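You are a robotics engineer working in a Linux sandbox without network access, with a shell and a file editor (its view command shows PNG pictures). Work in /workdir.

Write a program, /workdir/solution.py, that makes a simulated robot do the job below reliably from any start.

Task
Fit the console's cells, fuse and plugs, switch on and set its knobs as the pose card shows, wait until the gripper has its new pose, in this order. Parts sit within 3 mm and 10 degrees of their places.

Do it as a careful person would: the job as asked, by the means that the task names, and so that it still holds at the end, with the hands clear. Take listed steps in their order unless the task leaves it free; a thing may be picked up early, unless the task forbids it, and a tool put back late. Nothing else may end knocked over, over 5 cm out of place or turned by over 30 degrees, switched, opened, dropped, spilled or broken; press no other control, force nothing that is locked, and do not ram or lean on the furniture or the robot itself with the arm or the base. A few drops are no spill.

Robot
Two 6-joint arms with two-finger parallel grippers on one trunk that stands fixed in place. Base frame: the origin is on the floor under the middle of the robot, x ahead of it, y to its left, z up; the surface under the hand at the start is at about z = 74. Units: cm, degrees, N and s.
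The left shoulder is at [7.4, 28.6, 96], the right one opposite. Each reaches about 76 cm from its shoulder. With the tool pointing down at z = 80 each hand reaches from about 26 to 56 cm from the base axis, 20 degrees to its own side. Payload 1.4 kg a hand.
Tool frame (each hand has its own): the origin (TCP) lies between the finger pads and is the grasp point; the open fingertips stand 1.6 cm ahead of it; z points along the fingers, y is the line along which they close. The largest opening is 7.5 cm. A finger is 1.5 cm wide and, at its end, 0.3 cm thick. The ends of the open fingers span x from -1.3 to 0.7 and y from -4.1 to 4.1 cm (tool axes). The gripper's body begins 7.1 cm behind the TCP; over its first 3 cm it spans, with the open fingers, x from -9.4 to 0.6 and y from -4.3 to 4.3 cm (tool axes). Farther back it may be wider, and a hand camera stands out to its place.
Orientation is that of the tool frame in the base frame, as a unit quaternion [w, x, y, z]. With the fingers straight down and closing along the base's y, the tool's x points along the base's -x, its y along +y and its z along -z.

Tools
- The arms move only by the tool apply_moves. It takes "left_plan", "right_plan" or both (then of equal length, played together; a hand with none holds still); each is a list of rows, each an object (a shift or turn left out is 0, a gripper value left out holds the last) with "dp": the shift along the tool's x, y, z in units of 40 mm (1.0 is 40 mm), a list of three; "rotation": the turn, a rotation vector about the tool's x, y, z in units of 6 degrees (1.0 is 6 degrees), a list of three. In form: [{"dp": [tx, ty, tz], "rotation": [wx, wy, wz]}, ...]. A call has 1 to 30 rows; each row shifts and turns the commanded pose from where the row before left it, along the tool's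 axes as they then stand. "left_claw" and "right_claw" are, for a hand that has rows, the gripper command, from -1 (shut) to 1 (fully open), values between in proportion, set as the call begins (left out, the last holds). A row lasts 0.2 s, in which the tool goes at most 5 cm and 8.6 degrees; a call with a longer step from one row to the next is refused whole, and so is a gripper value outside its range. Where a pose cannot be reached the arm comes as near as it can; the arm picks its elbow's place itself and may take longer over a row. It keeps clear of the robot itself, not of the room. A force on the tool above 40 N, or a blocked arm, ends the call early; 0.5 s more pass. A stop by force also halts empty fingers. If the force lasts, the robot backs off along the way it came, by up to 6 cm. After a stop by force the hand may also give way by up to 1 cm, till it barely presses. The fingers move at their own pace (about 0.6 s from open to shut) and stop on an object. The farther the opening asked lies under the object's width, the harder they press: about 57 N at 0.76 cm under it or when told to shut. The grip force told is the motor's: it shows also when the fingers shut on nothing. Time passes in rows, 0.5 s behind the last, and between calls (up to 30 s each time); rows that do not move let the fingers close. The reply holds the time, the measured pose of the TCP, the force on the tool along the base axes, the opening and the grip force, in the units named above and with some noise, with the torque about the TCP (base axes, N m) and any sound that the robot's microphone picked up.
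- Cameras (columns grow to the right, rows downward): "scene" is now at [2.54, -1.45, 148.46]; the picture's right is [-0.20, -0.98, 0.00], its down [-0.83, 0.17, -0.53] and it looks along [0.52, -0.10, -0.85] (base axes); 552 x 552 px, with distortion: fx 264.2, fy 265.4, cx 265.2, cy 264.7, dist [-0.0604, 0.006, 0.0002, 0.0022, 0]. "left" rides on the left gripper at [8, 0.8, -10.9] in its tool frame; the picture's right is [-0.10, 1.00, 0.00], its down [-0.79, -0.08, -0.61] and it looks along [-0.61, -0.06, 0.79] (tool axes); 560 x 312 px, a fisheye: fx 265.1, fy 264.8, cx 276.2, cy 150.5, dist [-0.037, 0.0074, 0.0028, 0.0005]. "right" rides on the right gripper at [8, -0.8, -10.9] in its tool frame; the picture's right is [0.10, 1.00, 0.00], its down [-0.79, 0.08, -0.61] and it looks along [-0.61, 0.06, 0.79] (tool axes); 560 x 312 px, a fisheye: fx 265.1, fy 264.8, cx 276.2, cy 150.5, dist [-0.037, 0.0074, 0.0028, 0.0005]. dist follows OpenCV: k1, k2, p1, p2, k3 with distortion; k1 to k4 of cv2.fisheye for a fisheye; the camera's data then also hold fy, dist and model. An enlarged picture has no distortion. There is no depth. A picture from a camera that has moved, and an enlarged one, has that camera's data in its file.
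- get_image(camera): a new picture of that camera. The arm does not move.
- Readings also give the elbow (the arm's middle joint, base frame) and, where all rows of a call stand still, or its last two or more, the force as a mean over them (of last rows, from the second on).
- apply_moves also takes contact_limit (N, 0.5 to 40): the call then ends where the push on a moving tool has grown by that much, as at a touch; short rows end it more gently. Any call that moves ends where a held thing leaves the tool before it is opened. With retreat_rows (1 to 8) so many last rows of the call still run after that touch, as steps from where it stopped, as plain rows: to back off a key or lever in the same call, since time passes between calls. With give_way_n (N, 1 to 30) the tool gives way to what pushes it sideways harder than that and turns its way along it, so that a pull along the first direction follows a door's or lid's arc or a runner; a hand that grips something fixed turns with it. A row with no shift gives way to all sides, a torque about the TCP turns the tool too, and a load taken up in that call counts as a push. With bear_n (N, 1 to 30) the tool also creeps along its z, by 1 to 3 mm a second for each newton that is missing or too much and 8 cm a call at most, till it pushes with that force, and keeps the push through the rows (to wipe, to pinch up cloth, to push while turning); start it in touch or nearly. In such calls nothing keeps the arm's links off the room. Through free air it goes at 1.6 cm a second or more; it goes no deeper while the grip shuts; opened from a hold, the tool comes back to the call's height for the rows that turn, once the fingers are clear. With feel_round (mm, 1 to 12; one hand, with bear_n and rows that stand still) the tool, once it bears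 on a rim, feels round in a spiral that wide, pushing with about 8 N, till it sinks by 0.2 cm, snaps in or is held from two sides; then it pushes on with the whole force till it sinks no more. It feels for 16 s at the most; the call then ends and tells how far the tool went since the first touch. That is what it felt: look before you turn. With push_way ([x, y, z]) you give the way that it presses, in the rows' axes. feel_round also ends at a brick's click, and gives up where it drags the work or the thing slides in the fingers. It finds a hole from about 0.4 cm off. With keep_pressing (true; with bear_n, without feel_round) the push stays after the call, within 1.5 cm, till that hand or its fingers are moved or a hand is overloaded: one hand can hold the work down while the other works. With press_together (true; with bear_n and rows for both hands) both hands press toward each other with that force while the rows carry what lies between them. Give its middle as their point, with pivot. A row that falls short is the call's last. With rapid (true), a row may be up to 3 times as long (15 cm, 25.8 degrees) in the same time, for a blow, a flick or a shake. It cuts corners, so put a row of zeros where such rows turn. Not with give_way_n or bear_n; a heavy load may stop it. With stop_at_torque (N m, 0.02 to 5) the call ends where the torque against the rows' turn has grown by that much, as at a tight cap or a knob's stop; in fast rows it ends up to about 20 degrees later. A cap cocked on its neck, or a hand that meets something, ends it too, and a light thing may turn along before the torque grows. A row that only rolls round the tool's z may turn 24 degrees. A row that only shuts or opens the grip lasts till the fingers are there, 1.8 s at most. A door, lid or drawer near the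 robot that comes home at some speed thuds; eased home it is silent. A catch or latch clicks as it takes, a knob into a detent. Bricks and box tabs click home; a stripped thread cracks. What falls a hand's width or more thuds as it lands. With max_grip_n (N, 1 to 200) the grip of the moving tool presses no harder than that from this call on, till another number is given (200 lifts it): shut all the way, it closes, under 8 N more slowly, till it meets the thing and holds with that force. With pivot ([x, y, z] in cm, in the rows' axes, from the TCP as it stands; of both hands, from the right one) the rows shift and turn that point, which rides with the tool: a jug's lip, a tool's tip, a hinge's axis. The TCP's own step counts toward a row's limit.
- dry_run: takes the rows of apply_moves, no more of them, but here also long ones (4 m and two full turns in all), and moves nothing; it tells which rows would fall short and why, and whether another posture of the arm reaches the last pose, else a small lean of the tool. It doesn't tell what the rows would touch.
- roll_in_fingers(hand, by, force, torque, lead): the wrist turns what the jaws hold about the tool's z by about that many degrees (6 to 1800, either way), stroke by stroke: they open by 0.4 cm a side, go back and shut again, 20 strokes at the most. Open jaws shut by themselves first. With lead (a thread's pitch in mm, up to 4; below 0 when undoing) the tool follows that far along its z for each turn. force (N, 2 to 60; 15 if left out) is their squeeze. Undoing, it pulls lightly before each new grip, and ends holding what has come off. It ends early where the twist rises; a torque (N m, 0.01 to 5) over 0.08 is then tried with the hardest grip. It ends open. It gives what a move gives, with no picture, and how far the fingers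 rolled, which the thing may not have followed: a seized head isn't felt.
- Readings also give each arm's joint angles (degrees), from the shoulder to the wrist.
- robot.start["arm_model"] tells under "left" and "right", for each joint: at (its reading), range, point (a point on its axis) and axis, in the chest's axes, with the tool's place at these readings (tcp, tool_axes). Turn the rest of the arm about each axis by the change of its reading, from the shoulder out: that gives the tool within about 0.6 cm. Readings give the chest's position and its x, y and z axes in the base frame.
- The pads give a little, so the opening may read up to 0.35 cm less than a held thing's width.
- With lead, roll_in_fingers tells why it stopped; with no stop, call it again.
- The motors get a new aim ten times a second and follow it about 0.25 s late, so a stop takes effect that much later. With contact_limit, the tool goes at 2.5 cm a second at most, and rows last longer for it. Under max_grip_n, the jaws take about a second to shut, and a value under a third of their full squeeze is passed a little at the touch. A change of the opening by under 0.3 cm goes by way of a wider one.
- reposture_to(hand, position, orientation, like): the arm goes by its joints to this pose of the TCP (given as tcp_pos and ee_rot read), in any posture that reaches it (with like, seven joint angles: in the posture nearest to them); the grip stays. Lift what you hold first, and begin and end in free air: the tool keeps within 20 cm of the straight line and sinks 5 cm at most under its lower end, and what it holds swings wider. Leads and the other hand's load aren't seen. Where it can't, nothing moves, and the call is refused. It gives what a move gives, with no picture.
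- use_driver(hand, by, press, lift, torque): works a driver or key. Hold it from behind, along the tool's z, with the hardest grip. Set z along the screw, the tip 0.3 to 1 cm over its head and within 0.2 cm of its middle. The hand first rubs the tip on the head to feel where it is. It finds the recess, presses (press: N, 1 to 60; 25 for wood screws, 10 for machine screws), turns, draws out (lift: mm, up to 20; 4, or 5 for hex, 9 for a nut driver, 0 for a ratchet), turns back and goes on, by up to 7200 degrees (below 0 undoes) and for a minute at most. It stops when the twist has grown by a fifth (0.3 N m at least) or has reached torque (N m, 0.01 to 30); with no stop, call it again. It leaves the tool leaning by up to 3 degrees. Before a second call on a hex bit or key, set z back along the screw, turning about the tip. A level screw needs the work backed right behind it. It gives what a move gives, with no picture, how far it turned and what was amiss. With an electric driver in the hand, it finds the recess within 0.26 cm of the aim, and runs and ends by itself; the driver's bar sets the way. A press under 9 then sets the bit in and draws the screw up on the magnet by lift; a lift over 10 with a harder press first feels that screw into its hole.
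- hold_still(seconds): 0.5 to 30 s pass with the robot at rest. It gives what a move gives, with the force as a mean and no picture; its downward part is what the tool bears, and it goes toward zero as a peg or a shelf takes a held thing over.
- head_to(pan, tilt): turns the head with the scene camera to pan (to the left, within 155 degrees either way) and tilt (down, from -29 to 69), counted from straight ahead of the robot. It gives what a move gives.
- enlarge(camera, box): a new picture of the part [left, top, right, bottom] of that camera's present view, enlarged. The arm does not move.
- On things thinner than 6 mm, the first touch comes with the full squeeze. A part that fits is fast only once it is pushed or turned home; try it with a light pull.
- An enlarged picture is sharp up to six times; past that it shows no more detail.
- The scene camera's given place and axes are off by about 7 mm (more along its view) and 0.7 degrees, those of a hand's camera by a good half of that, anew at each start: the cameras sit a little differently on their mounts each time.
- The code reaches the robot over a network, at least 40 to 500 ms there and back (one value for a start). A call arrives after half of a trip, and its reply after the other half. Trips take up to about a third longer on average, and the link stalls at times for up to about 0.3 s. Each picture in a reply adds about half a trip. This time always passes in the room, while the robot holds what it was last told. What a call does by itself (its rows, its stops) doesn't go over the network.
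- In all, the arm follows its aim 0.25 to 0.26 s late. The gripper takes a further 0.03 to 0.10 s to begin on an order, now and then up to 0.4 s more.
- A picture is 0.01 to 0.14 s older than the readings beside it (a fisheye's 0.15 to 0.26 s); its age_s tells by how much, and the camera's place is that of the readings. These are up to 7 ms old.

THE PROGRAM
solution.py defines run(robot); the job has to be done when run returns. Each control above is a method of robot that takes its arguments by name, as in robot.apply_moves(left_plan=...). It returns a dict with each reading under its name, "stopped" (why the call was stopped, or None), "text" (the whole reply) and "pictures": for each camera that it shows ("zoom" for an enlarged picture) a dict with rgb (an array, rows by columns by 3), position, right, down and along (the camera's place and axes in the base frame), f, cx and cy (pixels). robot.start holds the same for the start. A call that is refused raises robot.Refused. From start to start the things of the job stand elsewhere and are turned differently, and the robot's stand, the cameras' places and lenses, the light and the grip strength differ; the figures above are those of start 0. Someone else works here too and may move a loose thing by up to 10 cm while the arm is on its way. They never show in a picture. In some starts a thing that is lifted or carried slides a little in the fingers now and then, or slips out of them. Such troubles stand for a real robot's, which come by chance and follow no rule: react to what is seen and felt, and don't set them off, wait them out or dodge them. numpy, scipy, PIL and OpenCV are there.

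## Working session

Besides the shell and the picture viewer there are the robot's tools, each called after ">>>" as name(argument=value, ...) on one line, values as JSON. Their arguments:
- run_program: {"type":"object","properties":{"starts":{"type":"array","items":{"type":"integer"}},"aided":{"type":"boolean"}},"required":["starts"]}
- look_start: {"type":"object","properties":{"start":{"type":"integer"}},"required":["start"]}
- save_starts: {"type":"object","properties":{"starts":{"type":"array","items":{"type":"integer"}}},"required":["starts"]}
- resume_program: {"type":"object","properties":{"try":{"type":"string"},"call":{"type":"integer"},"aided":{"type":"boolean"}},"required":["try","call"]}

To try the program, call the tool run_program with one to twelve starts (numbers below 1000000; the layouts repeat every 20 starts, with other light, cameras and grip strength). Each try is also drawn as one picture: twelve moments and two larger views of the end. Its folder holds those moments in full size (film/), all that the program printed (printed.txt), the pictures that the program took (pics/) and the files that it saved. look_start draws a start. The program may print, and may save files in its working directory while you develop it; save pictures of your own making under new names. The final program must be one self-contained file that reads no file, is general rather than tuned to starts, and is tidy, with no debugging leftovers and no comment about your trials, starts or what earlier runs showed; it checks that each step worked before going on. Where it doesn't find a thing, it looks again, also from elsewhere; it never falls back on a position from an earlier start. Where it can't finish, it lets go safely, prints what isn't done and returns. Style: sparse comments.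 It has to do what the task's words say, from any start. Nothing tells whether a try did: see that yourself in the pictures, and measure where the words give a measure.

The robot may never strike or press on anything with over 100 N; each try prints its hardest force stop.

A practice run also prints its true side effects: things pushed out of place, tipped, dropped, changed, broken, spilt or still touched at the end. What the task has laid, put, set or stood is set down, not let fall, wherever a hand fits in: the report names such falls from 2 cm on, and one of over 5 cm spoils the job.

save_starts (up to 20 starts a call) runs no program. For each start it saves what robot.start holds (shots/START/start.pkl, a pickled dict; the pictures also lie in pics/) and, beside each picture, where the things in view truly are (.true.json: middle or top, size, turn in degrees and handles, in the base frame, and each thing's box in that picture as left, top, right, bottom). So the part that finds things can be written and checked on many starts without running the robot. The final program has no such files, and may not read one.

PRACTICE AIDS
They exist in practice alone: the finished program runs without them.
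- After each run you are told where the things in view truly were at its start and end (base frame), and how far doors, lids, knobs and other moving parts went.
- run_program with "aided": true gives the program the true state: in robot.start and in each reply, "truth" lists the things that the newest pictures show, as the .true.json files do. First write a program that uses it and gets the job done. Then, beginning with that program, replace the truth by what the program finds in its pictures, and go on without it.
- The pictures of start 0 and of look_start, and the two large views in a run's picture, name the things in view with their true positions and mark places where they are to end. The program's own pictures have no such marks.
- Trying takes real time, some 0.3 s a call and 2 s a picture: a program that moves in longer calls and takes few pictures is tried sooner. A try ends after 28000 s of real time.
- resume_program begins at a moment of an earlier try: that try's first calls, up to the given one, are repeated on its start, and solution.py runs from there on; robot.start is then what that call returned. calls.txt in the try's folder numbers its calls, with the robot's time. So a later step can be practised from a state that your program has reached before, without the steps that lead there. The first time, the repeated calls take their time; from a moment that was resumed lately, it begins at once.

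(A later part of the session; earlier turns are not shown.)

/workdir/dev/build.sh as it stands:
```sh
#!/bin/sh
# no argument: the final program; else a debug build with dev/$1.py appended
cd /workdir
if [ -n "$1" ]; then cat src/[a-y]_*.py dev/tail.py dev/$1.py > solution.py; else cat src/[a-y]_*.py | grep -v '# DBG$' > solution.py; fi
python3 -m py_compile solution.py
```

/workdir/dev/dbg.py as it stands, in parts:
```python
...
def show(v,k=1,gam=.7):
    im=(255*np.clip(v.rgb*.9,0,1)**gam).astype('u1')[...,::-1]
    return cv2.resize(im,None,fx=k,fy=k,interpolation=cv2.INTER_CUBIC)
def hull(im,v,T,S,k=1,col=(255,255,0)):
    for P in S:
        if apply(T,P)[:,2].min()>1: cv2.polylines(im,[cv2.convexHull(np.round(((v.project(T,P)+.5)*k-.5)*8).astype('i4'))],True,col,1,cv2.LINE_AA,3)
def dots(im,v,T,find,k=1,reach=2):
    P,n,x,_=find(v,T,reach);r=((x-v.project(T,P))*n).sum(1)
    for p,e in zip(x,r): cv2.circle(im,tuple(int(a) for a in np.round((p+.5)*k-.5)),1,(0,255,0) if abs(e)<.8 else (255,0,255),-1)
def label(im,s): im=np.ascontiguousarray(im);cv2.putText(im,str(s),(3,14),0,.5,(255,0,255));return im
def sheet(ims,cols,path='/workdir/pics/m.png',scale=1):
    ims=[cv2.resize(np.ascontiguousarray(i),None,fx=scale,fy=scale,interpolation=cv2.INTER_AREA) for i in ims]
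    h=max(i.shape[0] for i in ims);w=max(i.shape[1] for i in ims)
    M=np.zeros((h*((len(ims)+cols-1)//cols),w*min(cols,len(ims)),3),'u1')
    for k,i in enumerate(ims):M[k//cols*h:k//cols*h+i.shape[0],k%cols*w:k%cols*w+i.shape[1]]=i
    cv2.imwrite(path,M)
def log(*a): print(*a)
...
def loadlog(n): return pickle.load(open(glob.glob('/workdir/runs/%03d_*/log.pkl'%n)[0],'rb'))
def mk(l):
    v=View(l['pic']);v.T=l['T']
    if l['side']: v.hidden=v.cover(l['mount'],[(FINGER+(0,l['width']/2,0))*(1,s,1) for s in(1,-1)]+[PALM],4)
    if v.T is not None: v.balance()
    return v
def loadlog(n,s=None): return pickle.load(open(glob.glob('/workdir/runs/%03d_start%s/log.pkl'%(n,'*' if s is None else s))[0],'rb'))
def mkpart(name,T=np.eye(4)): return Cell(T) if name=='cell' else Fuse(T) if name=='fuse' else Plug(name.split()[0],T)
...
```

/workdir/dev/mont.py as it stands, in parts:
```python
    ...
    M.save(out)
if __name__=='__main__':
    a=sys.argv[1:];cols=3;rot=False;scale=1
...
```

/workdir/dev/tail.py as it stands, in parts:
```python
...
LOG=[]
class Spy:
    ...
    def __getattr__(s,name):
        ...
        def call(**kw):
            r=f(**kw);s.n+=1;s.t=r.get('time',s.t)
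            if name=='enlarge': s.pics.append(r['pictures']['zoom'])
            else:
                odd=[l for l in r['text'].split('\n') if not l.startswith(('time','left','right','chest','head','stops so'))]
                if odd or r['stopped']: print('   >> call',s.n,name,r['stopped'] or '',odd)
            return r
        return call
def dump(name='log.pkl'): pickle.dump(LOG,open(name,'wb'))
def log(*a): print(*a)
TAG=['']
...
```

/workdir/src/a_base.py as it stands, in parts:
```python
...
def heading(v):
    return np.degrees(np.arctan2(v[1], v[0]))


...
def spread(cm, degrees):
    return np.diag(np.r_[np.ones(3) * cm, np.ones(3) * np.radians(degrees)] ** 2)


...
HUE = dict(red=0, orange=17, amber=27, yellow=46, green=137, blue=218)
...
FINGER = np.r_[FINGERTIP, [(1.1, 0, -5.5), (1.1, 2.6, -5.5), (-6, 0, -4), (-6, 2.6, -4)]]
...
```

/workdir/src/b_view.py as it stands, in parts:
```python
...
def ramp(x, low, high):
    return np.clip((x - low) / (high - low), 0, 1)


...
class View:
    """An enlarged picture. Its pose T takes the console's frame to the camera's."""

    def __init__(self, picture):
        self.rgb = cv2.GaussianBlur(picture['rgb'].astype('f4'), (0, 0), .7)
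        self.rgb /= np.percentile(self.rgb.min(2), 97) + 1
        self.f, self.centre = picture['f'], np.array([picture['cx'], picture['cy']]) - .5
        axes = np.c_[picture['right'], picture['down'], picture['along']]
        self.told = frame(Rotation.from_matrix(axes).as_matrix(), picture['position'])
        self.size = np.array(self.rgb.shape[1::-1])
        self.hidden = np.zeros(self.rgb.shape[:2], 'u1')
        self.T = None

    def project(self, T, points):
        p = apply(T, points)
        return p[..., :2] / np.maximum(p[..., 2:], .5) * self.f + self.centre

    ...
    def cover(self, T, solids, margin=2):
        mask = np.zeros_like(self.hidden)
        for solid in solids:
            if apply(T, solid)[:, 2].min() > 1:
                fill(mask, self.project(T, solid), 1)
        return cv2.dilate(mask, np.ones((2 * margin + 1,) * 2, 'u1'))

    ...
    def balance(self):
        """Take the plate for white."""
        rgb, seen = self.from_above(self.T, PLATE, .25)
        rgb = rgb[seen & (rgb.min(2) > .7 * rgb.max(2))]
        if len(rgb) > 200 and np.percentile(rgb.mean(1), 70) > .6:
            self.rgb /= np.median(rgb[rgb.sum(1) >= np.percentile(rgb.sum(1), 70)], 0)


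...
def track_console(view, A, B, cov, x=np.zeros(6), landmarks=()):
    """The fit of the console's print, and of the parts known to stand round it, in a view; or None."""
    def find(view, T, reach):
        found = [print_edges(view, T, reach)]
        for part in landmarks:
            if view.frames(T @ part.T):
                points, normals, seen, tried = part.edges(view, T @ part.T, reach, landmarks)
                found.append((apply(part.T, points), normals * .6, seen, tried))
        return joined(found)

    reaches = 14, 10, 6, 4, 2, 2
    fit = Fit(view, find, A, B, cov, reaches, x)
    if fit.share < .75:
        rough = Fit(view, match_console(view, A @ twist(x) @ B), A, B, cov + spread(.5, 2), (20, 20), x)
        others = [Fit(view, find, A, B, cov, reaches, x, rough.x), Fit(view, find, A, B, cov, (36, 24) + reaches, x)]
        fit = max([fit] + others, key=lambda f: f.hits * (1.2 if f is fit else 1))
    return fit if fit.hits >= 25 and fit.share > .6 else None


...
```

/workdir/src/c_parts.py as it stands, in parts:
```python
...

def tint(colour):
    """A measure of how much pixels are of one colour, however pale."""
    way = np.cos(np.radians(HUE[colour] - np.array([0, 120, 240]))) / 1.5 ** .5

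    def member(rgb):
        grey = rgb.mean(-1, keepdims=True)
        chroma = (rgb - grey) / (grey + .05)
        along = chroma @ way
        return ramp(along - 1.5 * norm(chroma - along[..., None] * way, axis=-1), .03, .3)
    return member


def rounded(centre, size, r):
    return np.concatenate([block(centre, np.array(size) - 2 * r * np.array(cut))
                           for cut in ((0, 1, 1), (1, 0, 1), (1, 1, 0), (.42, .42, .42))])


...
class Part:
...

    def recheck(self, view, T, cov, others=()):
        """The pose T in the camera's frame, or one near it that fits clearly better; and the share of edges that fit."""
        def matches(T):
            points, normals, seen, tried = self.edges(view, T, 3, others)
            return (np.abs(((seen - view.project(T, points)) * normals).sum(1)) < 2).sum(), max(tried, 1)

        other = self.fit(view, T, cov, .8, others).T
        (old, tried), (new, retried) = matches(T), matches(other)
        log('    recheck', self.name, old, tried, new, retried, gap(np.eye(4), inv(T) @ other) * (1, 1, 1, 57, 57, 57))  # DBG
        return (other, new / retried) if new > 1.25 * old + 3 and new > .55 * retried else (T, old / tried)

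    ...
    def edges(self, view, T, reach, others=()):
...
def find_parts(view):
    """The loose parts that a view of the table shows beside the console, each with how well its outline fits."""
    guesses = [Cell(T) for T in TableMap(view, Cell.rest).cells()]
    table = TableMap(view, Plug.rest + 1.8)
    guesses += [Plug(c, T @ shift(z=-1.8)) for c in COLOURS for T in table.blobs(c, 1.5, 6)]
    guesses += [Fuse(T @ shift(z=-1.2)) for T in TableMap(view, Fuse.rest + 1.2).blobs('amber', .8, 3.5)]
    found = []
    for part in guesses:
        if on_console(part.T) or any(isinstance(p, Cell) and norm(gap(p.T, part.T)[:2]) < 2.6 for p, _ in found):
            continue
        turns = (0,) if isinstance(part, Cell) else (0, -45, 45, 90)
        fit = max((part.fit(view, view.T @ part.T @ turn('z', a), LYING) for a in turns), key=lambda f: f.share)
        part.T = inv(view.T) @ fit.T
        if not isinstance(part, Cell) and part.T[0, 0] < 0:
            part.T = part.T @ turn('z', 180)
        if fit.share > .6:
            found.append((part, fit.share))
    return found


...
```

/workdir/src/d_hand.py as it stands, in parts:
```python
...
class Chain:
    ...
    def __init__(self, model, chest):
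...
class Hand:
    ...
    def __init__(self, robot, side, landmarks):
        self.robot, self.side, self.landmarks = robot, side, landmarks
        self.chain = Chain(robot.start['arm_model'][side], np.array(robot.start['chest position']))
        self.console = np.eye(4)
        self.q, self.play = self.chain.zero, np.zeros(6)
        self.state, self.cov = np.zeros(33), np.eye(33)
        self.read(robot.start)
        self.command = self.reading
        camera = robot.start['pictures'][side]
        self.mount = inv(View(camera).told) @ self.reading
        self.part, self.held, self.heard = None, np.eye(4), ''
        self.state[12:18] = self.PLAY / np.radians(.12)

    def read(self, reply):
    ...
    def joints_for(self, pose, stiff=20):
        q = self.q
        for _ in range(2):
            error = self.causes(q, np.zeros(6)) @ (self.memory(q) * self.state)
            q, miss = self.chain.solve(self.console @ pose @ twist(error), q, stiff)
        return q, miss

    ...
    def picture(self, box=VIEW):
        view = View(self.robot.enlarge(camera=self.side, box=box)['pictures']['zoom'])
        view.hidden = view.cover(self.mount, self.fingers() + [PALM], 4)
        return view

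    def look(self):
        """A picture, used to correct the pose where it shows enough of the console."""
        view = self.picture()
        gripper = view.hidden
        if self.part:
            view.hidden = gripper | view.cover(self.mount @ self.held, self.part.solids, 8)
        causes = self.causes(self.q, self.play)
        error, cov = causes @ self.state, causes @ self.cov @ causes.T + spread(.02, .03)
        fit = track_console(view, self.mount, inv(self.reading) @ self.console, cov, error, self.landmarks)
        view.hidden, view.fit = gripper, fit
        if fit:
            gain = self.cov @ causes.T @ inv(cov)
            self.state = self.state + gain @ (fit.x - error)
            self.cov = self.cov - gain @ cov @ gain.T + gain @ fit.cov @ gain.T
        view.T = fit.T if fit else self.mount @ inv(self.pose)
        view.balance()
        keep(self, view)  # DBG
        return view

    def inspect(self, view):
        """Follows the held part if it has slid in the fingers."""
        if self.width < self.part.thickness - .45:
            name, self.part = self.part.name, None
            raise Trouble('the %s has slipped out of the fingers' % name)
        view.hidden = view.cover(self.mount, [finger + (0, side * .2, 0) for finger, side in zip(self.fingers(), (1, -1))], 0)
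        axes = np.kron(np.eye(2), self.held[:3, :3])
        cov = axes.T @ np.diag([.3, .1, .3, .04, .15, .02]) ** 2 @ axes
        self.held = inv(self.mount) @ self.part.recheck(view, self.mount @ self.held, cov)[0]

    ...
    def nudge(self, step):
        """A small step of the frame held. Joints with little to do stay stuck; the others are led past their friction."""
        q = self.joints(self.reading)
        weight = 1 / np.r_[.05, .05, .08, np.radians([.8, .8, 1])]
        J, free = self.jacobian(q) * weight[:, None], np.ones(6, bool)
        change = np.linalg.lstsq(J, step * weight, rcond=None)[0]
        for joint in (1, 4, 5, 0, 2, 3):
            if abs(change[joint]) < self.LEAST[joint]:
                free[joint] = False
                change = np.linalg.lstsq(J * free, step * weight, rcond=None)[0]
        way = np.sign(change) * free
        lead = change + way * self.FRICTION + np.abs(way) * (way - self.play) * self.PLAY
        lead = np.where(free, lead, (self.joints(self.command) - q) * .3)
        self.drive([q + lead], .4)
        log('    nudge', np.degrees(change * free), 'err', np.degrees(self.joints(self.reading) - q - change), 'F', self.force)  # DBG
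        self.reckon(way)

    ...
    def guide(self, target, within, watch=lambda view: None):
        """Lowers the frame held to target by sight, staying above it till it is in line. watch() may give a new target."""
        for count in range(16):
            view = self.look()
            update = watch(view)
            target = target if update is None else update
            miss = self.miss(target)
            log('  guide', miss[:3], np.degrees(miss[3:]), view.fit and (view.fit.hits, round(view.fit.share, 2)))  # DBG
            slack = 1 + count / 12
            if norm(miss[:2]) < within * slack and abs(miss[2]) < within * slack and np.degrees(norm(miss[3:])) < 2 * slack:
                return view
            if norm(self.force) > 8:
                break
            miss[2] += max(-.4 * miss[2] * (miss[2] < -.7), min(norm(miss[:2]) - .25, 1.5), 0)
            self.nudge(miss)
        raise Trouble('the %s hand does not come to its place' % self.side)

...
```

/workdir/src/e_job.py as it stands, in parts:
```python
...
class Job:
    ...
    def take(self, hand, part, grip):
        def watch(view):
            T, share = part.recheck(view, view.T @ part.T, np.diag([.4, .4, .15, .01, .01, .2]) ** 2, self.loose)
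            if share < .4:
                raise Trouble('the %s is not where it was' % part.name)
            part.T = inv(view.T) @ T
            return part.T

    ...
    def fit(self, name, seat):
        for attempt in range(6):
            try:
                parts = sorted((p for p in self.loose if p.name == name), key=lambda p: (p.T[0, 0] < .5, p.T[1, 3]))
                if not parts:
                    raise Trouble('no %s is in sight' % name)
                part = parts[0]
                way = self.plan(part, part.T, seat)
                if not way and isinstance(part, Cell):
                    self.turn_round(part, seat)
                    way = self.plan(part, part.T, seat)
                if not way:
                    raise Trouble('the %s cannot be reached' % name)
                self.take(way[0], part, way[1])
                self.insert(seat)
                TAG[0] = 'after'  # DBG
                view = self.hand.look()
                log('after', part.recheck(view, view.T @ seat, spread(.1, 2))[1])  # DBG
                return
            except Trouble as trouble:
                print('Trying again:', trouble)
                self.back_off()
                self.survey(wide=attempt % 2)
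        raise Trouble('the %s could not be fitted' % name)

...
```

```bash
cd /workdir && cat > dev/bench.py <<'E'
exec(open('/workdir/dev/dbg.py').read())
import os
def cases(runs,every=2):
    out=[]
    for r,s in runs:
        L=loadlog(r,s)
        for k,l in enumerate(L):
            if not l['side'] or k%every: continue
            if (r,s)==(17,10) and k>113 or (r,s)==(17,12) and k>150: continue
            v=None;parts=[mkpart(n,T) for n,T in l['loose']]
            for p in parts:
                T=l['T']@p.T
                if l['tag']=='take' and 8<T[2,3]<22 and abs(T[0,3])<1.5 and abs(T[1,3])<4:
                    v=v or mk(l);out.append(((r,s,k),'stand',p.name,v,T,p,parts))
            if l['part'] and l['tag'] in('lifted','over'):
                v=mk(l);fing=[(FINGER+(0,l['width']/2,0))*(1,s_,1)+(0,s_*.2,0) for s_ in(1,-1)]
                v.hidden=v.cover(l['mount'],fing,0)
                out.append(((r,s,k),'hand',l['part'],v,l['mount']@l['held'],mkpart(l['part']),()))
    return out
RUNS=((16,9),(17,10),(17,11),(17,12),(17,13))
E
cat > /tmp/a.py <<'E'
exec(open('/workdir/dev/bench.py').read())
C=cases(RUNS,3);print(len(C))
def logtint(hue,k,lo,hi):
    way=np.cos(np.radians(hue-np.array([0,120,240])))/1.5**.5
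    side=np.sin(np.radians(hue-np.array([0,120,240])))/1.5**.5
    def member(rgb):
        a=np.log(rgb+.03);return ramp(a@way-k*np.abs(a@side),lo,hi)
    return member
H=dict(red=8,orange=17,amber=30,yellow=46,green=108,blue=218)
def col(n): return {'cell':'orange','fuse':'amber'}.get(n,n.split()[0])
for name,f in [('old',lambda c:tint(c))]+[((k,lo,hi),lambda c,k=k,lo=lo,hi=hi:logtint(H[c],k if c in('green','blue') else 1.5,lo,hi)) for k,lo,hi in((1,.02,.12),(1,.03,.2),(.6,.04,.16),(.6,.03,.25))]:
    R={}
    for key,kind,n,v,T,p,parts in C:
        p.member=f(col(n))
        fit=p.fit(v,T,spread(.1,1.5),.3,parts)
        R.setdefault((n,kind),[]).append(fit.share)
    print(name,' '.join('%s/%s %.2f %.2f'%(k[0][:3],k[1][0],np.percentile(R[k],10),np.median(R[k])) for k in sorted(R)))
E
python3 /tmp/a.py
```

```text
160
old blu/h 0.49 0.59 blu/s 0.77 0.93 cel/h 0.56 0.64 cel/s 0.62 0.70 fus/h 0.64 0.69 fus/s 0.66 0.73 gre/h 0.49 0.52 gre/s 0.59 0.70 red/h 0.75 0.78 red/s 0.82 0.84 yel/h 0.70 0.72 yel/s 0.83 0.88
(1, 0.02, 0.12) blu/h 0.60 0.71 blu/s 0.75 0.92 cel/h 0.41 0.54 cel/s 0.53 0.63 fus/h 0.29 0.40 fus/s 0.49 0.53 gre/h 0.72 0.74 gre/s 0.80 0.92 red/h 0.71 0.76 red/s 0.73 0.79 yel/h 0.58 0.66 yel/s 0.53 0.60
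(1, 0.03, 0.2) blu/h 0.54 0.70 blu/s 0.77 0.92 cel/h 0.47 0.61 cel/s 0.58 0.68 fus/h 0.49 0.69 fus/s 0.53 0.55 gre/h 0.70 0.72 gre/s 0.76 0.93 red/h 0.76 0.79 red/s 0.83 0.84 yel/h 0.65 0.74 yel/s 0.59 0.74
(0.6, 0.04, 0.16) blu/h 0.58 0.69 blu/s 0.76 0.94 cel/h 0.43 0.60 cel/s 0.54 0.67 fus/h 0.41 0.62 fus/s 0.52 0.54 gre/h 0.72 0.74 gre/s 0.81 0.93 red/h 0.77 0.79 red/s 0.83 0.84 yel/h 0.63 0.73 yel/s 0.50 0.64
(0.6, 0.03, 0.25) blu/h 0.50 0.69 blu/s 0.79 0.93 cel/h 0.51 0.62 cel/s 0.62 0.70 fus/h 0.57 0.70 fus/s 0.56 0.64 gre/h 0.68 0.72 gre/s 0.80 0.94 red/h 0.76 0.79 red/s 0.85 0.85 yel/h 0.67 0.70 yel/s 0.72 0.79
```

```bash
cd /workdir && python3 - <<'E'
p='src/c_parts.py';s=open(p).read()
old=s[s.index("def tint(colour):"):s.index("def rounded(")]
new='''def tint(colour):
    """A measure of how much pixels are of one colour, also under a sheen."""
    hue, strict, full = dict(green=(108, .7, .2), blue=(218, .7, .2)).get(colour, (HUE[colour] + 3, 1.5, .33))
    phase = np.radians(hue - np.array([0, 120, 240]))

    def member(rgb):
        logs = np.log(rgb + .03) / 1.5 ** .5
        return ramp(logs @ np.cos(phase) - strict * np.abs(logs @ np.sin(phase)), .03, full)
    return member


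'''
s=s.replace(old,new);open(p,'w').write(s)
E
cat > /tmp/a.py <<'E'
exec(open('/workdir/dev/bench.py').read())
C=cases(RUNS,3)
G={}
for c in C: G.setdefault((c[2],c[1]),[]).append(c)
ims=[]
for g in sorted(G):
    res=[]
    for key,kind,n,v,T,p,parts in G[g]:
        fit=p.fit(v,T,spread(.1,1.5),.3,parts);res.append((fit.share,fit,v,p,parts,key))
    res.sort(key=lambda r:r[0]);print(g,np.round([res[0][0],res[len(res)//2][0]],2))
    for sh,fit,v,p,parts,key in (res[0],res[len(res)//2]):
        im=show(v,2);hull(im,v,fit.T,[p.shape],2,(255,255,255)) if 0 else 0
        dots(im,v,fit.T,lambda v,T,r:p.edges(v,T,r,parts),2)
        c=(v.project(fit.T,p.shape.mean(0))*2).astype(int);h=130 if g[0]=='cell' else 105
        ims.append(label(cv2.resize(im[max(c[1]-h,0):c[1]+h,max(c[0]-h,0):c[0]+h],(210,210)),'%s %.2f'%(key[1:],sh)))
sheet(ims,6)
E
python3 /tmp/a.py
```

```text
('blue plug', 'hand') [0.51 0.75]
('blue plug', 'stand') [0.78 0.93]
('cell', 'hand') [0.46 0.63]
('cell', 'stand') [0.6 0.7]
('fuse', 'hand') [0.56 0.72]
('fuse', 'stand') [0.58 0.76]
('green plug', 'hand') [0.7  0.73]
('green plug', 'stand') [0.78 0.95]
('red plug', 'hand') [0.74 0.78]
('red plug', 'stand') [0.82 0.85]
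('yellow plug', 'hand') [0.67 0.74]
('yellow plug', 'stand') [0.8  0.88]
```

View /workdir/pics/m.png

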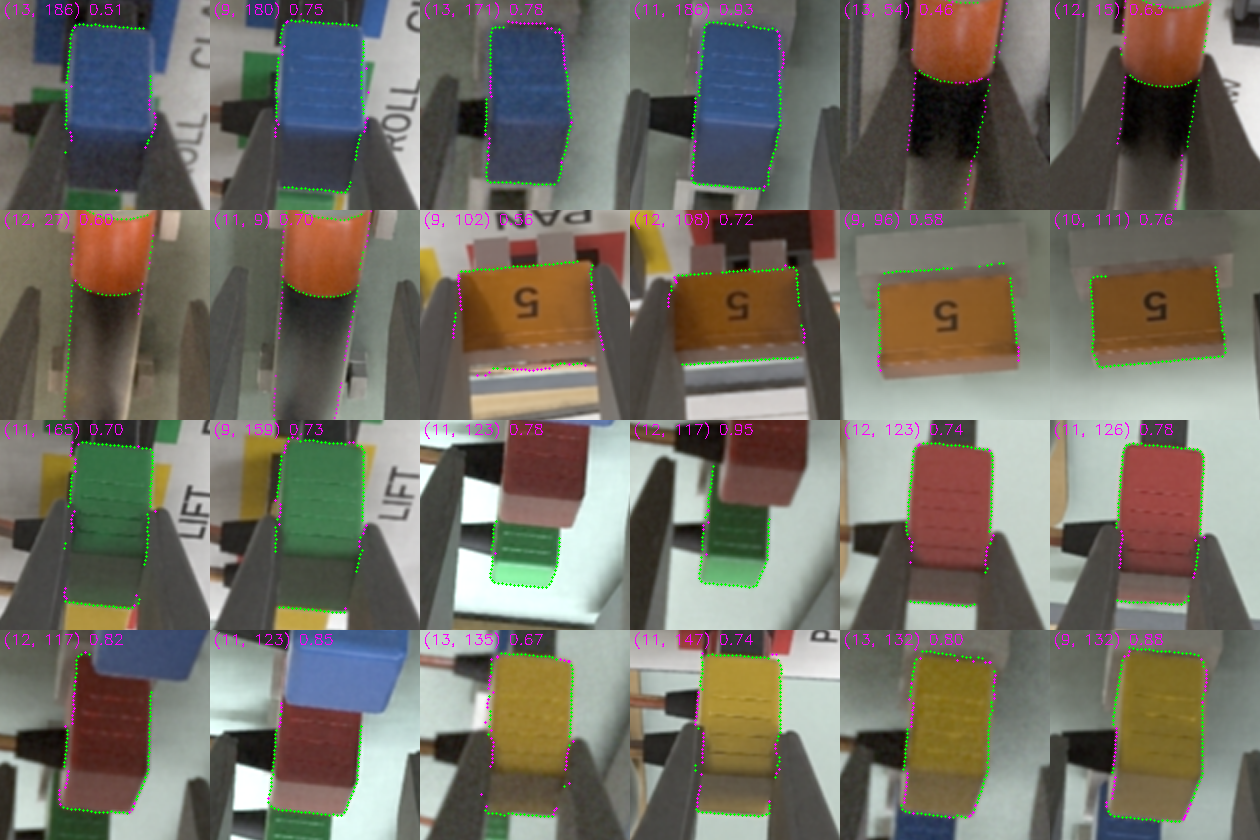

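```bash
cd /workdir && cat > dev/slide.py <<'E'
exec(open('/workdir/dev/bench.py').read())
def handview(l):
    v=mk(l);v.hidden=v.cover(l['mount'],[(FINGER+(0,l['width']/2,0))*(1,s_,1)+(0,s_*.2,0) for s_ in(1,-1)],0);return v
def matches(p,v,T,tol=2):
    P,n,x,t=p.edges(v,T,3);return (np.abs(((x-v.project(T,P))*n).sum(1))<tol).sum()
def scan(r,s):
    L=loadlog(r,s)
    for k,l in enumerate(L):
        if l['tag']!='grasp' or k+1==len(L) or not L[k+1]['part']: continue
        p=mkpart(L[k+1]['part']);held=L[k+1]['held'];v=handview(l)
        ax=np.kron(np.eye(2),held[:3,:3])
        fit=p.fit(v,l['mount']@held,ax.T@np.diag([.05,.05,.05,.03,.005,.03])**2@ax/4,.2)
        j=k+1;out=[]
        while j<len(L) and L[j]['part'] and L[j]['tag'] in('lifted','over'):
            w=handview(L[j]);f2=p.fit(w,fit.T,ax.T@np.diag([.3,.1,.3,.04,.08,.02])**2@ax,.8)
            out.append('%d/%d/%d'%(matches(p,w,l['mount']@held),matches(p,w,fit.T),matches(p,w,f2.T)));j+=1
        print(s,k,p.name[:6].ljust(6),(ax@fit.x)*(1,1,1,57,57,57),matches(p,v,l['mount']@held),matches(p,v,fit.T),'|',' '.join(out[:6]))
if __name__=='__main__':
    for a in sys.argv[1:]: scan(*map(int,a.split(':')))
E
python3 dev/slide.py 16:9 17:10 17:11 17:12 17:13
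```

```text
9 11 cell   [-0.   -0.04  0.    0.04  0.05  0.66] 87 103 | 76/92/92 97/100/99 78/91/83 76/93/84 78/88/78 67/79/61
9 29 cell   [-0.01 -0.03 -0.01  0.    0.02  0.77] 93 103 | 81/92/93 99/102/103 89/101/101 86/94/96 82/92/93 77/88/91
9 48 cell   [-0.01 -0.01 -0.02  0.06 -0.03  0.4 ] 100 101 | 92/93/89 95/96/94 91/92/90 91/92/79 76/76/79
9 65 cell   [ 0.01 -0.01  0.03 -0.04  0.04  0.16] 93 75 | 106/91/91 109/90/95 116/96/109 122/104/107 119/92/99
9 78 cell   [ 0.   -0.01 -0.03  0.02 -0.1  -0.05] 92 94 | 102/102/114 91/92/88 92/93/94 88/87/91 95/93/90 86/80/85
9 97 fuse   [ 0.   -0.01  0.01  0.5  -0.01  0.05] 71 72 | 62/63/65 92/94/93 91/92/93 86/84/53 61/61/79 67/63/60
9 114 red pl [-0.01  0.04 -0.   -0.95  0.01 -0.94] 66 69 | 95/95/81 99/98/98 97/98/82 97/93/99 99/98/100 99/97/100
9 133 yellow [-0.    0.01  0.   -0.17  0.01  0.28] 93 95 | 98/97/104 95/93/92 97/98/95 98/100/95 97/95/97 95/96/92
9 153 green  [ 0.    0.03  0.01 -0.73  0.    1.06] 75 79 | 94/92/92 89/87/84 89/92/93 89/88/88 93/92/93 91/90/93
9 174 blue p [-0.01  0.03  0.02 -1.36  0.   -0.49] 96 94 | 100/97/98 84/83/92 94/96/97 98/98/98 98/94/92 92/93/94
10 11 cell   [-0.02 -0.03 -0.02  0.01  0.02  0.99] 99 98 | 92/93/94 90/92/90 86/89/82 69/76/60 76/80/75 89/89/81
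10 41 cell   [-0.01 -0.04 -0.01 -0.    0.02  1.25] 93 105 | 89/91/90 92/100/86 97/101/92 83/94/85 91/94/93 90/96/100
10 64 cell   [ 0.   -0.03 -0.02  0.04 -0.06  1.19] 102 106 | 96/100/102 99/91/103 86/84/73 94/86/70 94/87/82 91/83/90
10 82 cell   [ 0.03  0.01  0.04  0.07  0.06 -0.06] 84 86 | 113/108/98 95/100/84 109/104/93 101/101/86 99/95/90
10 95 cell   [ 0.   -0.02 -0.01  0.13 -0.05  1.14] 112 109 | 115/113/112 102/100/97 99/103/99 96/101/97 88/85/59 88/89/97
10 113 fuse   [-0.02  0.01 -0.02 -1.13  0.    2.04] 65 77 | 50/61/84 51/47/32 53/68/83 77/80/48 67/80/88 55/60/86
11 11 cell   [-0.06 -0.02 -0.01 -0.19  0.21  0.82] 61 108 | 46/93/83 50/97/106 46/92/88 46/93/96 42/80/80 43/82/75
11 32 cell   [-0.   -0.03  0.01  0.    0.06  0.98] 96 106 | 82/94/94 94/106/104 90/104/102 76/91/90 81/93/92 71/83/85
11 50 cell   [ 0.   -0.01 -0.   -0.03  0.01  0.59] 104 106 | 93/96/96 94/96/99 86/94/93 85/92/96 86/90/86 77/81/82
11 68 cell   [-0.01  0.01  0.02  0.16  0.07 -0.77] 94 104 | 115/119/103 105/108/89 118/123/111 117/118/97 118/119/86
11 80 cell   [ 0.01  0.02 -0.01 -0.09 -0.02  0.47] 89 101 | 90/101/110 82/101/107 85/94/98 89/103/109 91/104/97 79/100/95
11 98 fuse   [-0.03 -0.07 -0.01 -1.01 -0.01  0.08] 73 80 | 73/86/85 41/59/80 62/75/72 64/79/79 70/85/83 38/58/73
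11 124 red pl [-0.03  0.   -0.01  0.01  0.01 -0.01] 51 51 | 90/89/89 91/93/91 92/92/91 90/92/91 92/91/90 90/92/91
11 144 yellow [-0.02 -0.03 -0.02  0.03 -0.01 -1.99] 78 97 | 67/94/101 66/94/97 68/96/96 68/98/97 63/88/91
11 161 green  [-0.07  0.   -0.04 -0.24  0.05  0.67] 58 72 | 104/102/107 88/84/90 89/81/90 91/83/89
11 187 blue p [-0.01  0.03  0.01 -0.68  0.01  1.65] 95 98 | 98/98/97 93/91/92 94/95/94 97/98/97 92/92/100 94/93/95
12 13 cell   [-0.01 -0.02 -0.02  0.05 -0.05  0.55] 84 92 | 82/92/91 92/100/92 86/89/87 81/84/76 68/76/66 61/67/73
12 31 cell   [-0.02 -0.   -0.03  0.05 -0.07  0.75] 91 92 | 93/90/95 102/99/100 98/93/102 96/92/85 94/86/90 93/86/88
12 51 cell   [-0.    0.    0.02  0.33  0.05 -0.44] 95 97 | 112/108/103 97/90/84 92/90/89 98/97/97 89/88/82 88/86/81
12 66 cell   [ 0.02  0.01 -0.   -0.09 -0.03 -0.51] 82 106 | 89/105/114 82/102/99 83/102/89 77/98/89 84/101/94 78/96/94
12 86 cell   [-0.   -0.03  0.01 -0.03  0.05  0.86] 80 88 | 81/94/91 89/96/97 81/94/92 78/92/81 70/81/78 58/74/72
12 104 fuse   [-0.   -0.02 -0.   -0.62  0.    0.88] 58 58 | 85/89/94 85/88/90 85/87/89 85/81/84 78/82/60 44/46/46
12 120 red pl [-0.01  0.02  0.01 -0.08  0.02 -0.92] 70 78 | 91/90/93 91/92/94 91/91/93 91/92/94 92/93/93 93/93/94
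12 138 yellow [ 0.03  0.02  0.02 -1.33 -0.02  0.37] 80 67 | 85/60/91 88/59/92 92/65/90 91/65/89 92/64/87
13 12 cell   [ 0.   -0.02  0.01 -0.05  0.06  0.47] 91 99 | 83/93/95 78/89/90 74/85/91 79/88/89 76/84/87 64/75/77
13 31 cell   [ 0.05 -0.02  0.03  0.03 -0.03  0.61] 70 102 | 60/87/89 72/104/98 61/94/75 68/98/95 71/89/81 68/91/90
13 49 cell   [-0.01 -0.02 -0.01 -0.03 -0.    0.78] 94 100 | 88/91/91 89/95/94 86/93/93 81/90/95 68/71/69
13 66 cell   [ 0.01 -0.    0.04  0.09  0.06 -0.26] 90 80 | 110/97/95 100/86/80 106/97/107 100/86/90 100/88/92 102/93/102
13 80 cell   [ 0.02  0.01 -0.01  0.03 -0.07  0.86] 89 103 | 88/108/108 96/96/100 88/93/91 83/97/94 80/84/79
13 97 fuse   [-0.01 -0.02 -0.   -0.13  0.   -0.39] 67 70 | 63/63/73 93/94/93 58/60/58 91/93/44 63/60/73 93/93/93
13 114 red pl [-0.03  0.01 -0.02 -0.07  0.01 -0.2 ] 49 48 | 84/87/87 85/91/92 87/92/79 88/92/91 89/90/92 87/89/89
13 134 yellow [ 0.02 -0.03 -0.    0.13 -0.03 -0.56] 83 82 | 87/89/94 85/84/95 91/90/92 90/89/98 81/79/83 84/82/87
13 151 green  [-0.03  0.   -0.01  0.22  0.02  0.09] 78 74 | 91/90/92 91/92/93 90/87/87 92/89/86 92/92/91 93/92/90
13 176 blue p [-0.    0.01 -0.    0.26  0.   -0.68] 76 75 | 89/87/87 73/83/74 75/82/82 70/78/81 69/78/71 55/67/64
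```

```bash
cd /workdir && cat > dev/slide.py <<'E'
exec(open('/workdir/dev/bench.py').read())
def handview(l):
    v=mk(l);v.hidden=v.cover(l['mount'],[(FINGER+(0,l['width']/2,0))*(1,s_,1)+(0,s_*.2,0) for s_ in(1,-1)],0);return v
def cross(p,v,T,tol=2.5):
    P,n,x,t=p.edges(v,T,5);r=((x-v.project(T,P))*n).sum(1);up=n[:,1]<-.7;dn=n[:,1]>.7
    return '%d(%.1f),%d(%.1f)'%((np.abs(r[up])<tol).sum(),np.median(r[up]) if up.any() else 99,(np.abs(r[dn])<tol).sum(),np.median(r[dn]) if dn.any() else 99)
def scan(r,s):
    L=loadlog(r,s)
    for k,l in enumerate(L):
        if l['tag']!='grasp' or k+1==len(L) or not L[k+1]['part']: continue
        p=mkpart(L[k+1]['part']);held=L[k+1]['held'];T=l['mount']@held
        j=k+1;out=[]
        while j<len(L) and L[j]['part'] and L[j]['tag'] in('lifted','over'):
            out.append(cross(p,handview(L[j]),T));j+=1
        print(s,k,p.name[:6].ljust(6),cross(p,handview(l),T),'|',' '.join(out[:2]+out[-3:]))
if __name__=='__main__':
    for a in sys.argv[1:]: scan(*map(int,a.split(':')))
E
python3 dev/slide.py 16:9 17:10 17:11 17:12 17:13 | sort -k3,3 -s
```

```text
9 174 blue p 18(0.1),17(-0.5) | 18(1.1),17(-0.3) 18(1.1),16(-0.3) 18(1.0),17(-0.6) 17(1.2),17(-0.6) 17(1.3),17(-1.0)
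11 187 blue p 19(0.1),17(-0.0) | 19(0.7),17(0.2) 19(0.9),17(0.0) 19(0.9),17(-0.4) 18(0.8),16(-0.4) 18(0.8),17(-0.5)
13 176 blue p 10(0.9),8(1.3) | 18(1.1),8(1.5) 18(0.9),1(1.1) 18(1.1),8(1.1) 17(1.1),1(1.0) 17(1.1),2(0.9)
9 11 cell   20(-0.1),29(-0.0) | 20(-0.1),20(0.0) 20(-0.1),29(-0.0) 20(-0.1),20(0.1) 17(-0.1),20(0.1) 9(-0.1),20(0.0)
9 29 cell   20(-0.4),31(0.7) | 20(-0.4),20(0.7) 20(-0.5),32(0.8) 8(-0.5),31(0.6) 4(-0.5),31(0.6) 7(-0.4),32(0.6)
9 48 cell   20(-0.4),33(0.7) | 20(-0.4),21(0.8) 20(-0.4),25(0.8) 20(-0.4),22(0.8) 20(-0.4),20(0.8) 9(-0.4),20(0.9)
9 65 cell   30(-1.4),19(-0.8) | 34(-1.2),19(-0.3) 36(-1.2),19(-0.8) 35(-1.1),16(-0.3) 36(-1.1),19(-0.6) 34(-1.2),19(-0.7)
9 78 cell   20(0.4),23(1.0) | 20(0.4),23(1.1) 20(0.3),22(0.9) 15(0.4),20(0.9) 20(0.2),20(0.9) 8(0.4),21(0.9)
10 11 cell   19(-1.1),30(1.0) | 19(-1.0),18(1.1) 19(-0.9),19(1.1) 6(-1.2),21(1.1) 8(-1.0),31(1.1) 7(-1.2),22(1.1)
10 41 cell   19(-0.4),29(0.4) | 19(-0.4),18(0.4) 19(-0.3),29(0.4) 6(-0.3),30(0.3) 6(-0.4),27(0.4) 2(5.0),29(0.4)
10 64 cell   19(0.3),31(0.5) | 19(0.2),20(0.4) 19(0.2),22(0.5) 19(0.3),19(0.4) 17(0.3),19(0.4) 10(0.3),22(0.5)
10 82 cell   26(-0.2),19(-1.9) | 34(-0.2),19(-1.2) 32(-0.0),15(-1.8) 28(-0.2),19(-1.2) 26(-0.1),19(-1.6) 24(-0.1),19(-1.7)
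10 95 cell   19(0.4),31(0.1) | 19(0.4),31(0.1) 19(0.3),22(0.1) 19(0.4),19(0.2) 11(0.3),19(0.2) 8(0.4),19(0.2)
11 11 cell   7(-2.7),32(2.0) | 7(-2.6),21(2.1) 8(-2.6),22(2.3) 0(-2.9),24(2.1) 0(-2.9),31(2.0) 0(-2.9),23(2.1)
11 32 cell   20(0.1),31(-0.1) | 20(0.0),20(-0.0) 20(-0.0),31(-0.1) 10(-0.4),29(-0.1) 10(-0.3),31(-0.1) 0(6.0),30(-0.1)
11 50 cell   20(0.2),31(0.0) | 20(0.2),21(0.1) 20(0.3),23(0.1) 20(0.2),20(0.1) 20(0.2),20(0.1) 10(0.1),22(0.1)
11 68 cell   34(-1.2),19(-0.6) | 36(-1.4),19(-0.4) 36(-1.4),19(-0.6) 36(-1.3),19(-0.4) 36(-1.3),19(-0.6) 36(-1.4),19(-0.6)
11 80 cell   9(2.6),20(0.1) | 9(2.6),20(0.1) 9(2.5),20(-0.0) 9(2.5),21(-0.2) 10(2.5),22(-0.2) 7(2.5),22(-0.2)
12 13 cell   20(-0.6),28(1.0) | 20(-0.6),21(1.0) 20(-0.6),30(1.0) 20(-0.5),20(1.1) 9(-0.6),20(1.0) 3(-0.6),22(1.0)
12 31 cell   20(-0.4),24(1.4) | 20(-0.4),21(1.2) 20(-0.4),33(1.3) 20(-0.3),30(1.3) 15(-0.4),32(1.4) 12(-0.4),30(1.3)
12 51 cell   25(-0.7),19(-1.3) | 34(-0.5),19(-0.8) 36(-0.6),19(-1.4) 29(-0.6),19(-1.0) 26(-0.6),19(-1.1) 25(-0.6),19(-1.1)
12 66 cell   16(2.3),24(-0.0) | 14(2.4),24(0.0) 16(2.2),20(-0.1) 16(2.2),23(-0.2) 16(2.2),24(-0.2) 16(2.2),20(-0.3)
12 86 cell   20(-0.0),28(0.0) | 20(-0.1),20(0.1) 20(-0.1),24(0.1) 20(-0.0),20(0.1) 9(-0.1),19(0.2) 0(6.0),20(0.3)
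13 12 cell   20(0.3),28(0.0) | 20(0.3),20(0.1) 20(0.2),20(0.0) 20(0.3),30(0.0) 16(0.2),20(0.1) 8(0.2),21(0.1)
13 31 cell   15(2.4),31(-1.8) | 13(2.4),19(-1.9) 8(2.5),32(-1.9) 1(2.6),31(-1.8) 1(2.7),31(-1.8) 1(2.6),31(-1.8)
13 49 cell   20(-0.1),28(0.5) | 20(-0.1),19(0.6) 20(-0.1),23(0.6) 20(-0.1),18(0.7) 20(-0.1),19(0.7) 9(-0.2),19(0.7)
13 66 cell   30(-0.8),19(-1.3) | 36(-0.9),19(-0.4) 36(-0.6),19(-1.1) 30(-0.9),18(0.2) 27(-0.9),19(-1.1) 27(-1.0),19(-1.0)
13 80 cell   18(1.8),32(0.2) | 18(2.0),33(0.5) 20(1.7),24(0.1) 20(1.8),23(-0.2) 20(1.8),21(-0.1) 11(1.8),24(-0.1)
9 97 fuse   10(-0.1),32(-0.3) | 33(-0.1),0(99.0) 25(-0.0),32(-0.3) 32(-0.1),30(1.1) 30(-0.1),4(3.9) 22(0.0),21(2.4)
10 113 fuse   15(-1.3),21(0.8) | 26(-1.2),0(-3.8) 22(-0.4),0(-3.7) 31(-1.4),5(-4.4) 31(-1.5),17(0.4) 31(-1.1),7(-4.3)
11 98 fuse   31(-1.1),28(0.9) | 31(-1.1),29(1.0) 25(-1.0),0(3.5) 15(-1.0),24(1.9) 28(-1.1),30(1.0) 31(-1.1),29(1.3)
12 104 fuse   0(5.6),29(0.2) | 31(-0.4),31(0.2) 28(-0.6),31(0.2) 27(-0.1),31(-0.1) 31(0.2),31(0.5) 22(0.2),0(4.1)
13 97 fuse   6(4.9),28(0.4) | 32(-0.9),0(99.0) 29(-0.9),31(0.3) 23(-0.8),13(2.9) 31(-0.7),29(0.3) 22(-0.7),0(3.2)
9 153 green  12(2.3),17(-0.2) | 19(1.2),18(-0.2) 19(1.2),17(-0.2) 13(1.3),17(-0.4) 19(1.2),17(-0.3) 19(1.2),17(-0.4)
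11 161 green  13(0.5),1(2.9) | 18(-1.1),18(1.9) 18(-0.9),18(1.1) 18(-0.9),18(1.1) 18(-0.9),18(1.0) 18(-1.1),18(0.9)
13 151 green  17(2.0),15(1.2) | 18(-0.1),17(1.1) 18(-0.2),16(1.1) 18(-0.4),16(1.0) 18(-0.5),16(0.9) 18(-0.3),16(0.9)
9 114 red pl 2(2.0),16(0.2) | 19(0.0),16(1.8) 19(0.0),17(0.3) 19(0.0),17(0.3) 19(-0.0),17(0.3) 19(0.0),17(0.3)
11 124 red pl 0(99.0),18(1.0) | 19(-1.5),17(1.0) 19(-1.5),18(0.9) 19(-1.5),18(1.0) 19(-1.5),18(1.0) 19(-1.5),18(1.0)
12 120 red pl 4(1.3),18(0.1) | 18(0.5),16(-0.3) 18(0.6),17(-0.3) 18(0.4),17(-0.3) 18(0.3),17(-0.3) 18(0.2),18(-0.3)
13 114 red pl 0(99.0),18(1.3) | 18(-1.3),12(1.0) 18(-1.1),16(0.8) 18(-1.4),17(0.9) 18(-1.5),17(0.9) 18(-1.5),17(0.9)
9 133 yellow 18(0.1),18(0.1) | 19(0.4),18(-0.2) 19(0.3),18(-0.4) 19(0.3),17(-0.6) 19(0.1),17(-0.5) 19(0.1),18(-0.6)
11 144 yellow 17(0.1),18(1.6) | 2(-2.7),18(1.4) 3(-2.8),18(1.3) 2(-2.8),18(1.4) 0(-2.8),18(1.3) 1(-2.8),17(1.3)
12 138 yellow 18(1.4),17(2.0) | 18(-1.0),17(1.3) 18(-1.0),17(1.1) 18(-1.1),17(0.9) 18(-0.9),17(0.9) 16(-1.1),17(0.9)
13 134 yellow 18(1.2),18(1.0) | 18(-0.6),17(0.3) 18(-0.6),17(0.2) 18(-0.6),17(0.2) 13(0.0),17(0.6) 15(-0.8),17(0.1)
```

```bash
cd /workdir && python3 - <<'E'
def sub(p,*pairs):
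    s=open(p).read()
    for a,b in pairs:
        assert s.count(a)==1,(p,a,s.count(a))
        s=s.replace(a,b)
    open(p,'w').write(s)
sub('src/b_view.py',
("""    def __init__(self, picture):
        self.rgb = cv2.GaussianBlur(picture['rgb'].astype('f4'), (0, 0), .7)
""","""    def __init__(self, picture, cast=np.ones(3, 'f4')):
        self.rgb, self.cast = cv2.GaussianBlur(picture['rgb'].astype('f4'), (0, 0), .7) / cast, cast
"""),
("""            self.rgb /= np.median(rgb[rgb.sum(1) >= np.percentile(rgb.sum(1), 70)], 0)
""","""            white = np.median(rgb[rgb.sum(1) >= np.percentile(rgb.sum(1), 70)], 0)
            self.rgb, self.cast = self.rgb / white, self.cast * white / white.mean()
"""),
("""    return fit if fit.hits >= 25 and fit.share > .6 else None
""","""    if fit.hits >= 25 and fit.share > .6:
        return fit
    return track_console(view, A, B, cov, x) if landmarks else None
"""))
sub('src/c_parts.py',
("def recheck(self, view, T, cov, others=()):","def recheck(self, view, T, cov, tolerance, others=()):"),
("self.edges(view, T, 3, others)","self.edges(view, T, tolerance + 1, others)"),
(".sum(1)) < 2).sum()",".sum(1)) < tolerance).sum()"),
("if new > 1.25 * old + 3 and new > .55 * retried","if new > 1.2 * old + 5 and new > .55 * retried"),
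("        if fit.share > .6:\n","        if fit.share > (.45 if isinstance(part, Cell) else .6):\n"))
sub('src/d_hand.py',
("self.part, self.held, self.heard = None, np.eye(4), ''","self.part, self.held, self.heard, self.cast = None, np.eye(4), '', np.ones(3, 'f4')"),
("['pictures']['zoom'])\n","['pictures']['zoom'], self.cast)\n"),
("        view.balance()\n","        view.balance()\n        self.cast = view.cast\n"),
("np.diag([.3, .1, .3, .04, .15, .02])","np.diag([.3, .1, .3, .04, .03, .02])"),
("self.mount @ self.held, cov)[0]","self.mount @ self.held, cov, 5)[0]"),
("""        way = np.sign(change) * free
""","""        change *= min(1, .1 / (np.abs(change).max() + 1e-9))
        way = np.sign(change) * free
"""),
("            if norm(self.force) > 8:\n","            if norm(self.force) > 8 or self.joints_for(target @ inv(self.held))[1] > 1:\n"),
("""        if self.width < self.part.thickness - .45:""","""        if self.width < self.part.thickness - .45:"""))
sub('src/e_job.py',
("** 2, self.loose)","** 2, 2, self.loose)"),
("spread(.1, 2))[1])","spread(.1, 2), 2)[1])"))
sub('dev/tail.py',
("def log(*a): print(*a)","LINES=[]\ndef log(*a): LINES.append(' '.join(map(str,a)))\n_print=print\ndef print(*a): log(*a);_print(*a)"),
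("print('   >> call'","log('   >> call'"),
("def dump(name='log.pkl'): pickle.dump(LOG,open(name,'wb'))","def dump(name='log.pkl'): pickle.dump(LOG,open(name,'wb'));open('log.txt','w').write('\\n'.join(LINES)+'\\n')"))
E
cat > dev/ed.py <<'E'
def sub(p,*pairs):
    p='/workdir/'+p;s=open(p).read()
    for a,b in pairs:
        assert s.count(a)==1,(p,a,s.count(a))
        s=s.replace(a,b)
    open(p,'w').write(s)
def between(p,a,b,new):
    p='/workdir/'+p;s=open(p).read();i=s.index(a);j=s.index(b,i) if b else len(s)
    open(p,'w').write(s[:i]+new+s[j:])
E
cat > /tmp/a.py <<'E'
exec(open('/workdir/dev/bench.py').read())
for r,s in RUNS:
    L=loadlog(r,s);l=L[1];v=mk(l)
    print(s,[(p.name[:3],*p.T[:2,3].round(2).tolist(),round(heading(p.T[:,0])),round(sh,2)) for p,sh in find_parts(v)])
L=loadlog(17,12);cast=mk(L[149]).cast;print(cast)
parts=[mkpart(n,T) for n,T in L[149]['loose']]
for k in range(149,154):
    l=L[k];v=View(l['pic'],cast);v.hidden=mk(l).hidden
    f=track_console(v,l['mount'],inv(l['mount'])@l['T'],spread(.15,.4),landmarks=parts);print(k,f and (f.hits,f.share,f.x))
E
python3 /tmp/a.py; dev/build.sh full; du -sh runs; df -h /workdir | tail -1
```

```text
9 [('cel', 21.52, -5.93, 0, 0.65), ('cel', 21.46, 3.06, -180, 0.72), ('cel', 21.52, -1.44, 0, 0.72), ('cel', 21.52, 7.56, 0, 0.71), ('cel', 5.48, 8.44, -83, 0.47), ('yel', 13.59, 10.82, 3, 0.92), ('gre', 0.99, 10.83, 1, 0.97), ('blu', 9.4, 10.82, 0, 1.0), ('fus', -19.52, -3.97, 0, 1.0)]
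10 [('cel', 21.52, -5.94, 0, 0.69), ('cel', 21.46, 3.05, -180, 0.69), ('cel', 21.52, -1.45, 0, 0.7), ('cel', 21.52, 7.55, 0, 0.7), ('red', 5.19, 10.82, 0, 0.97), ('yel', 13.59, 10.82, 1, 0.87), ('gre', 0.99, 10.82, -4, 1.0), ('blu', 9.39, 10.82, 1, 1.0), ('fus', -19.53, -3.98, 0, 1.0)]
11 [('cel', 21.52, -5.94, 0, 0.7), ('cel', 21.46, 3.05, -180, 0.73), ('cel', 21.51, -1.44, 0, 0.71), ('cel', 21.52, 7.55, 0, 0.74), ('red', 5.19, 10.81, 2, 1.0), ('yel', 13.58, 10.81, 3, 1.0), ('gre', 1.0, 10.83, 1, 0.97), ('blu', 9.39, 10.81, 1, 1.0), ('fus', -19.52, -3.98, 0, 1.0)]
12 [('cel', 21.52, -6.01, -2, 0.52), ('cel', 21.52, -1.44, 0, 0.68), ('cel', 21.46, 3.06, -180, 0.66), ('cel', 21.52, 7.56, 0, 0.67), ('red', 5.19, 10.83, -1, 1.0), ('yel', 13.59, 10.81, 2, 0.92), ('gre', 0.99, 10.84, 0, 0.97), ('blu', 9.39, 10.83, 0, 0.97), ('fus', -19.52, -3.97, 0, 1.0)]
13 [('cel', 21.53, -5.92, 0, 0.66), ('cel', 21.46, 3.08, 180, 0.73), ('cel', 21.53, -1.42, 0, 0.71), ('cel', 21.53, 7.58, 0, 0.74), ('cel', -19.48, 14.24, 89, 0.46), ('red', 5.2, 10.84, 0, 1.0), ('yel', 13.6, 10.82, 3, 0.92), ('gre', 0.99, 10.85, 0, 0.94), ('blu', 9.4, 10.84, 0, 0.97), ('fus', -19.53, -3.96, 0, 1.0)]
[1.09 1.   0.91]
149 (220, 0.9523809523809523, array([ 0.01, -0.  , -0.01,  0.  , -0.  ,  0.  ]))
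150 (187, 0.9739583333333334, array([ 0.02,  0.19,  0.16, -0.  ,  0.01,  0.  ]))
151 (174, 0.9775280898876404, array([ 0.02,  0.14,  0.1 , -0.  ,  0.  ,  0.  ]))
152 (152, 0.9620253164556962, array([ 0.02,  0.17,  0.12, -0.  ,  0.  ,  0.  ]))
153 (143, 0.959731543624161, array([-0.04,  0.23,  0.18, -0.  ,  0.  ,  0.  ]))
2.1G	runs
/dev/vda        252G  3.6G   78G   5% /
```

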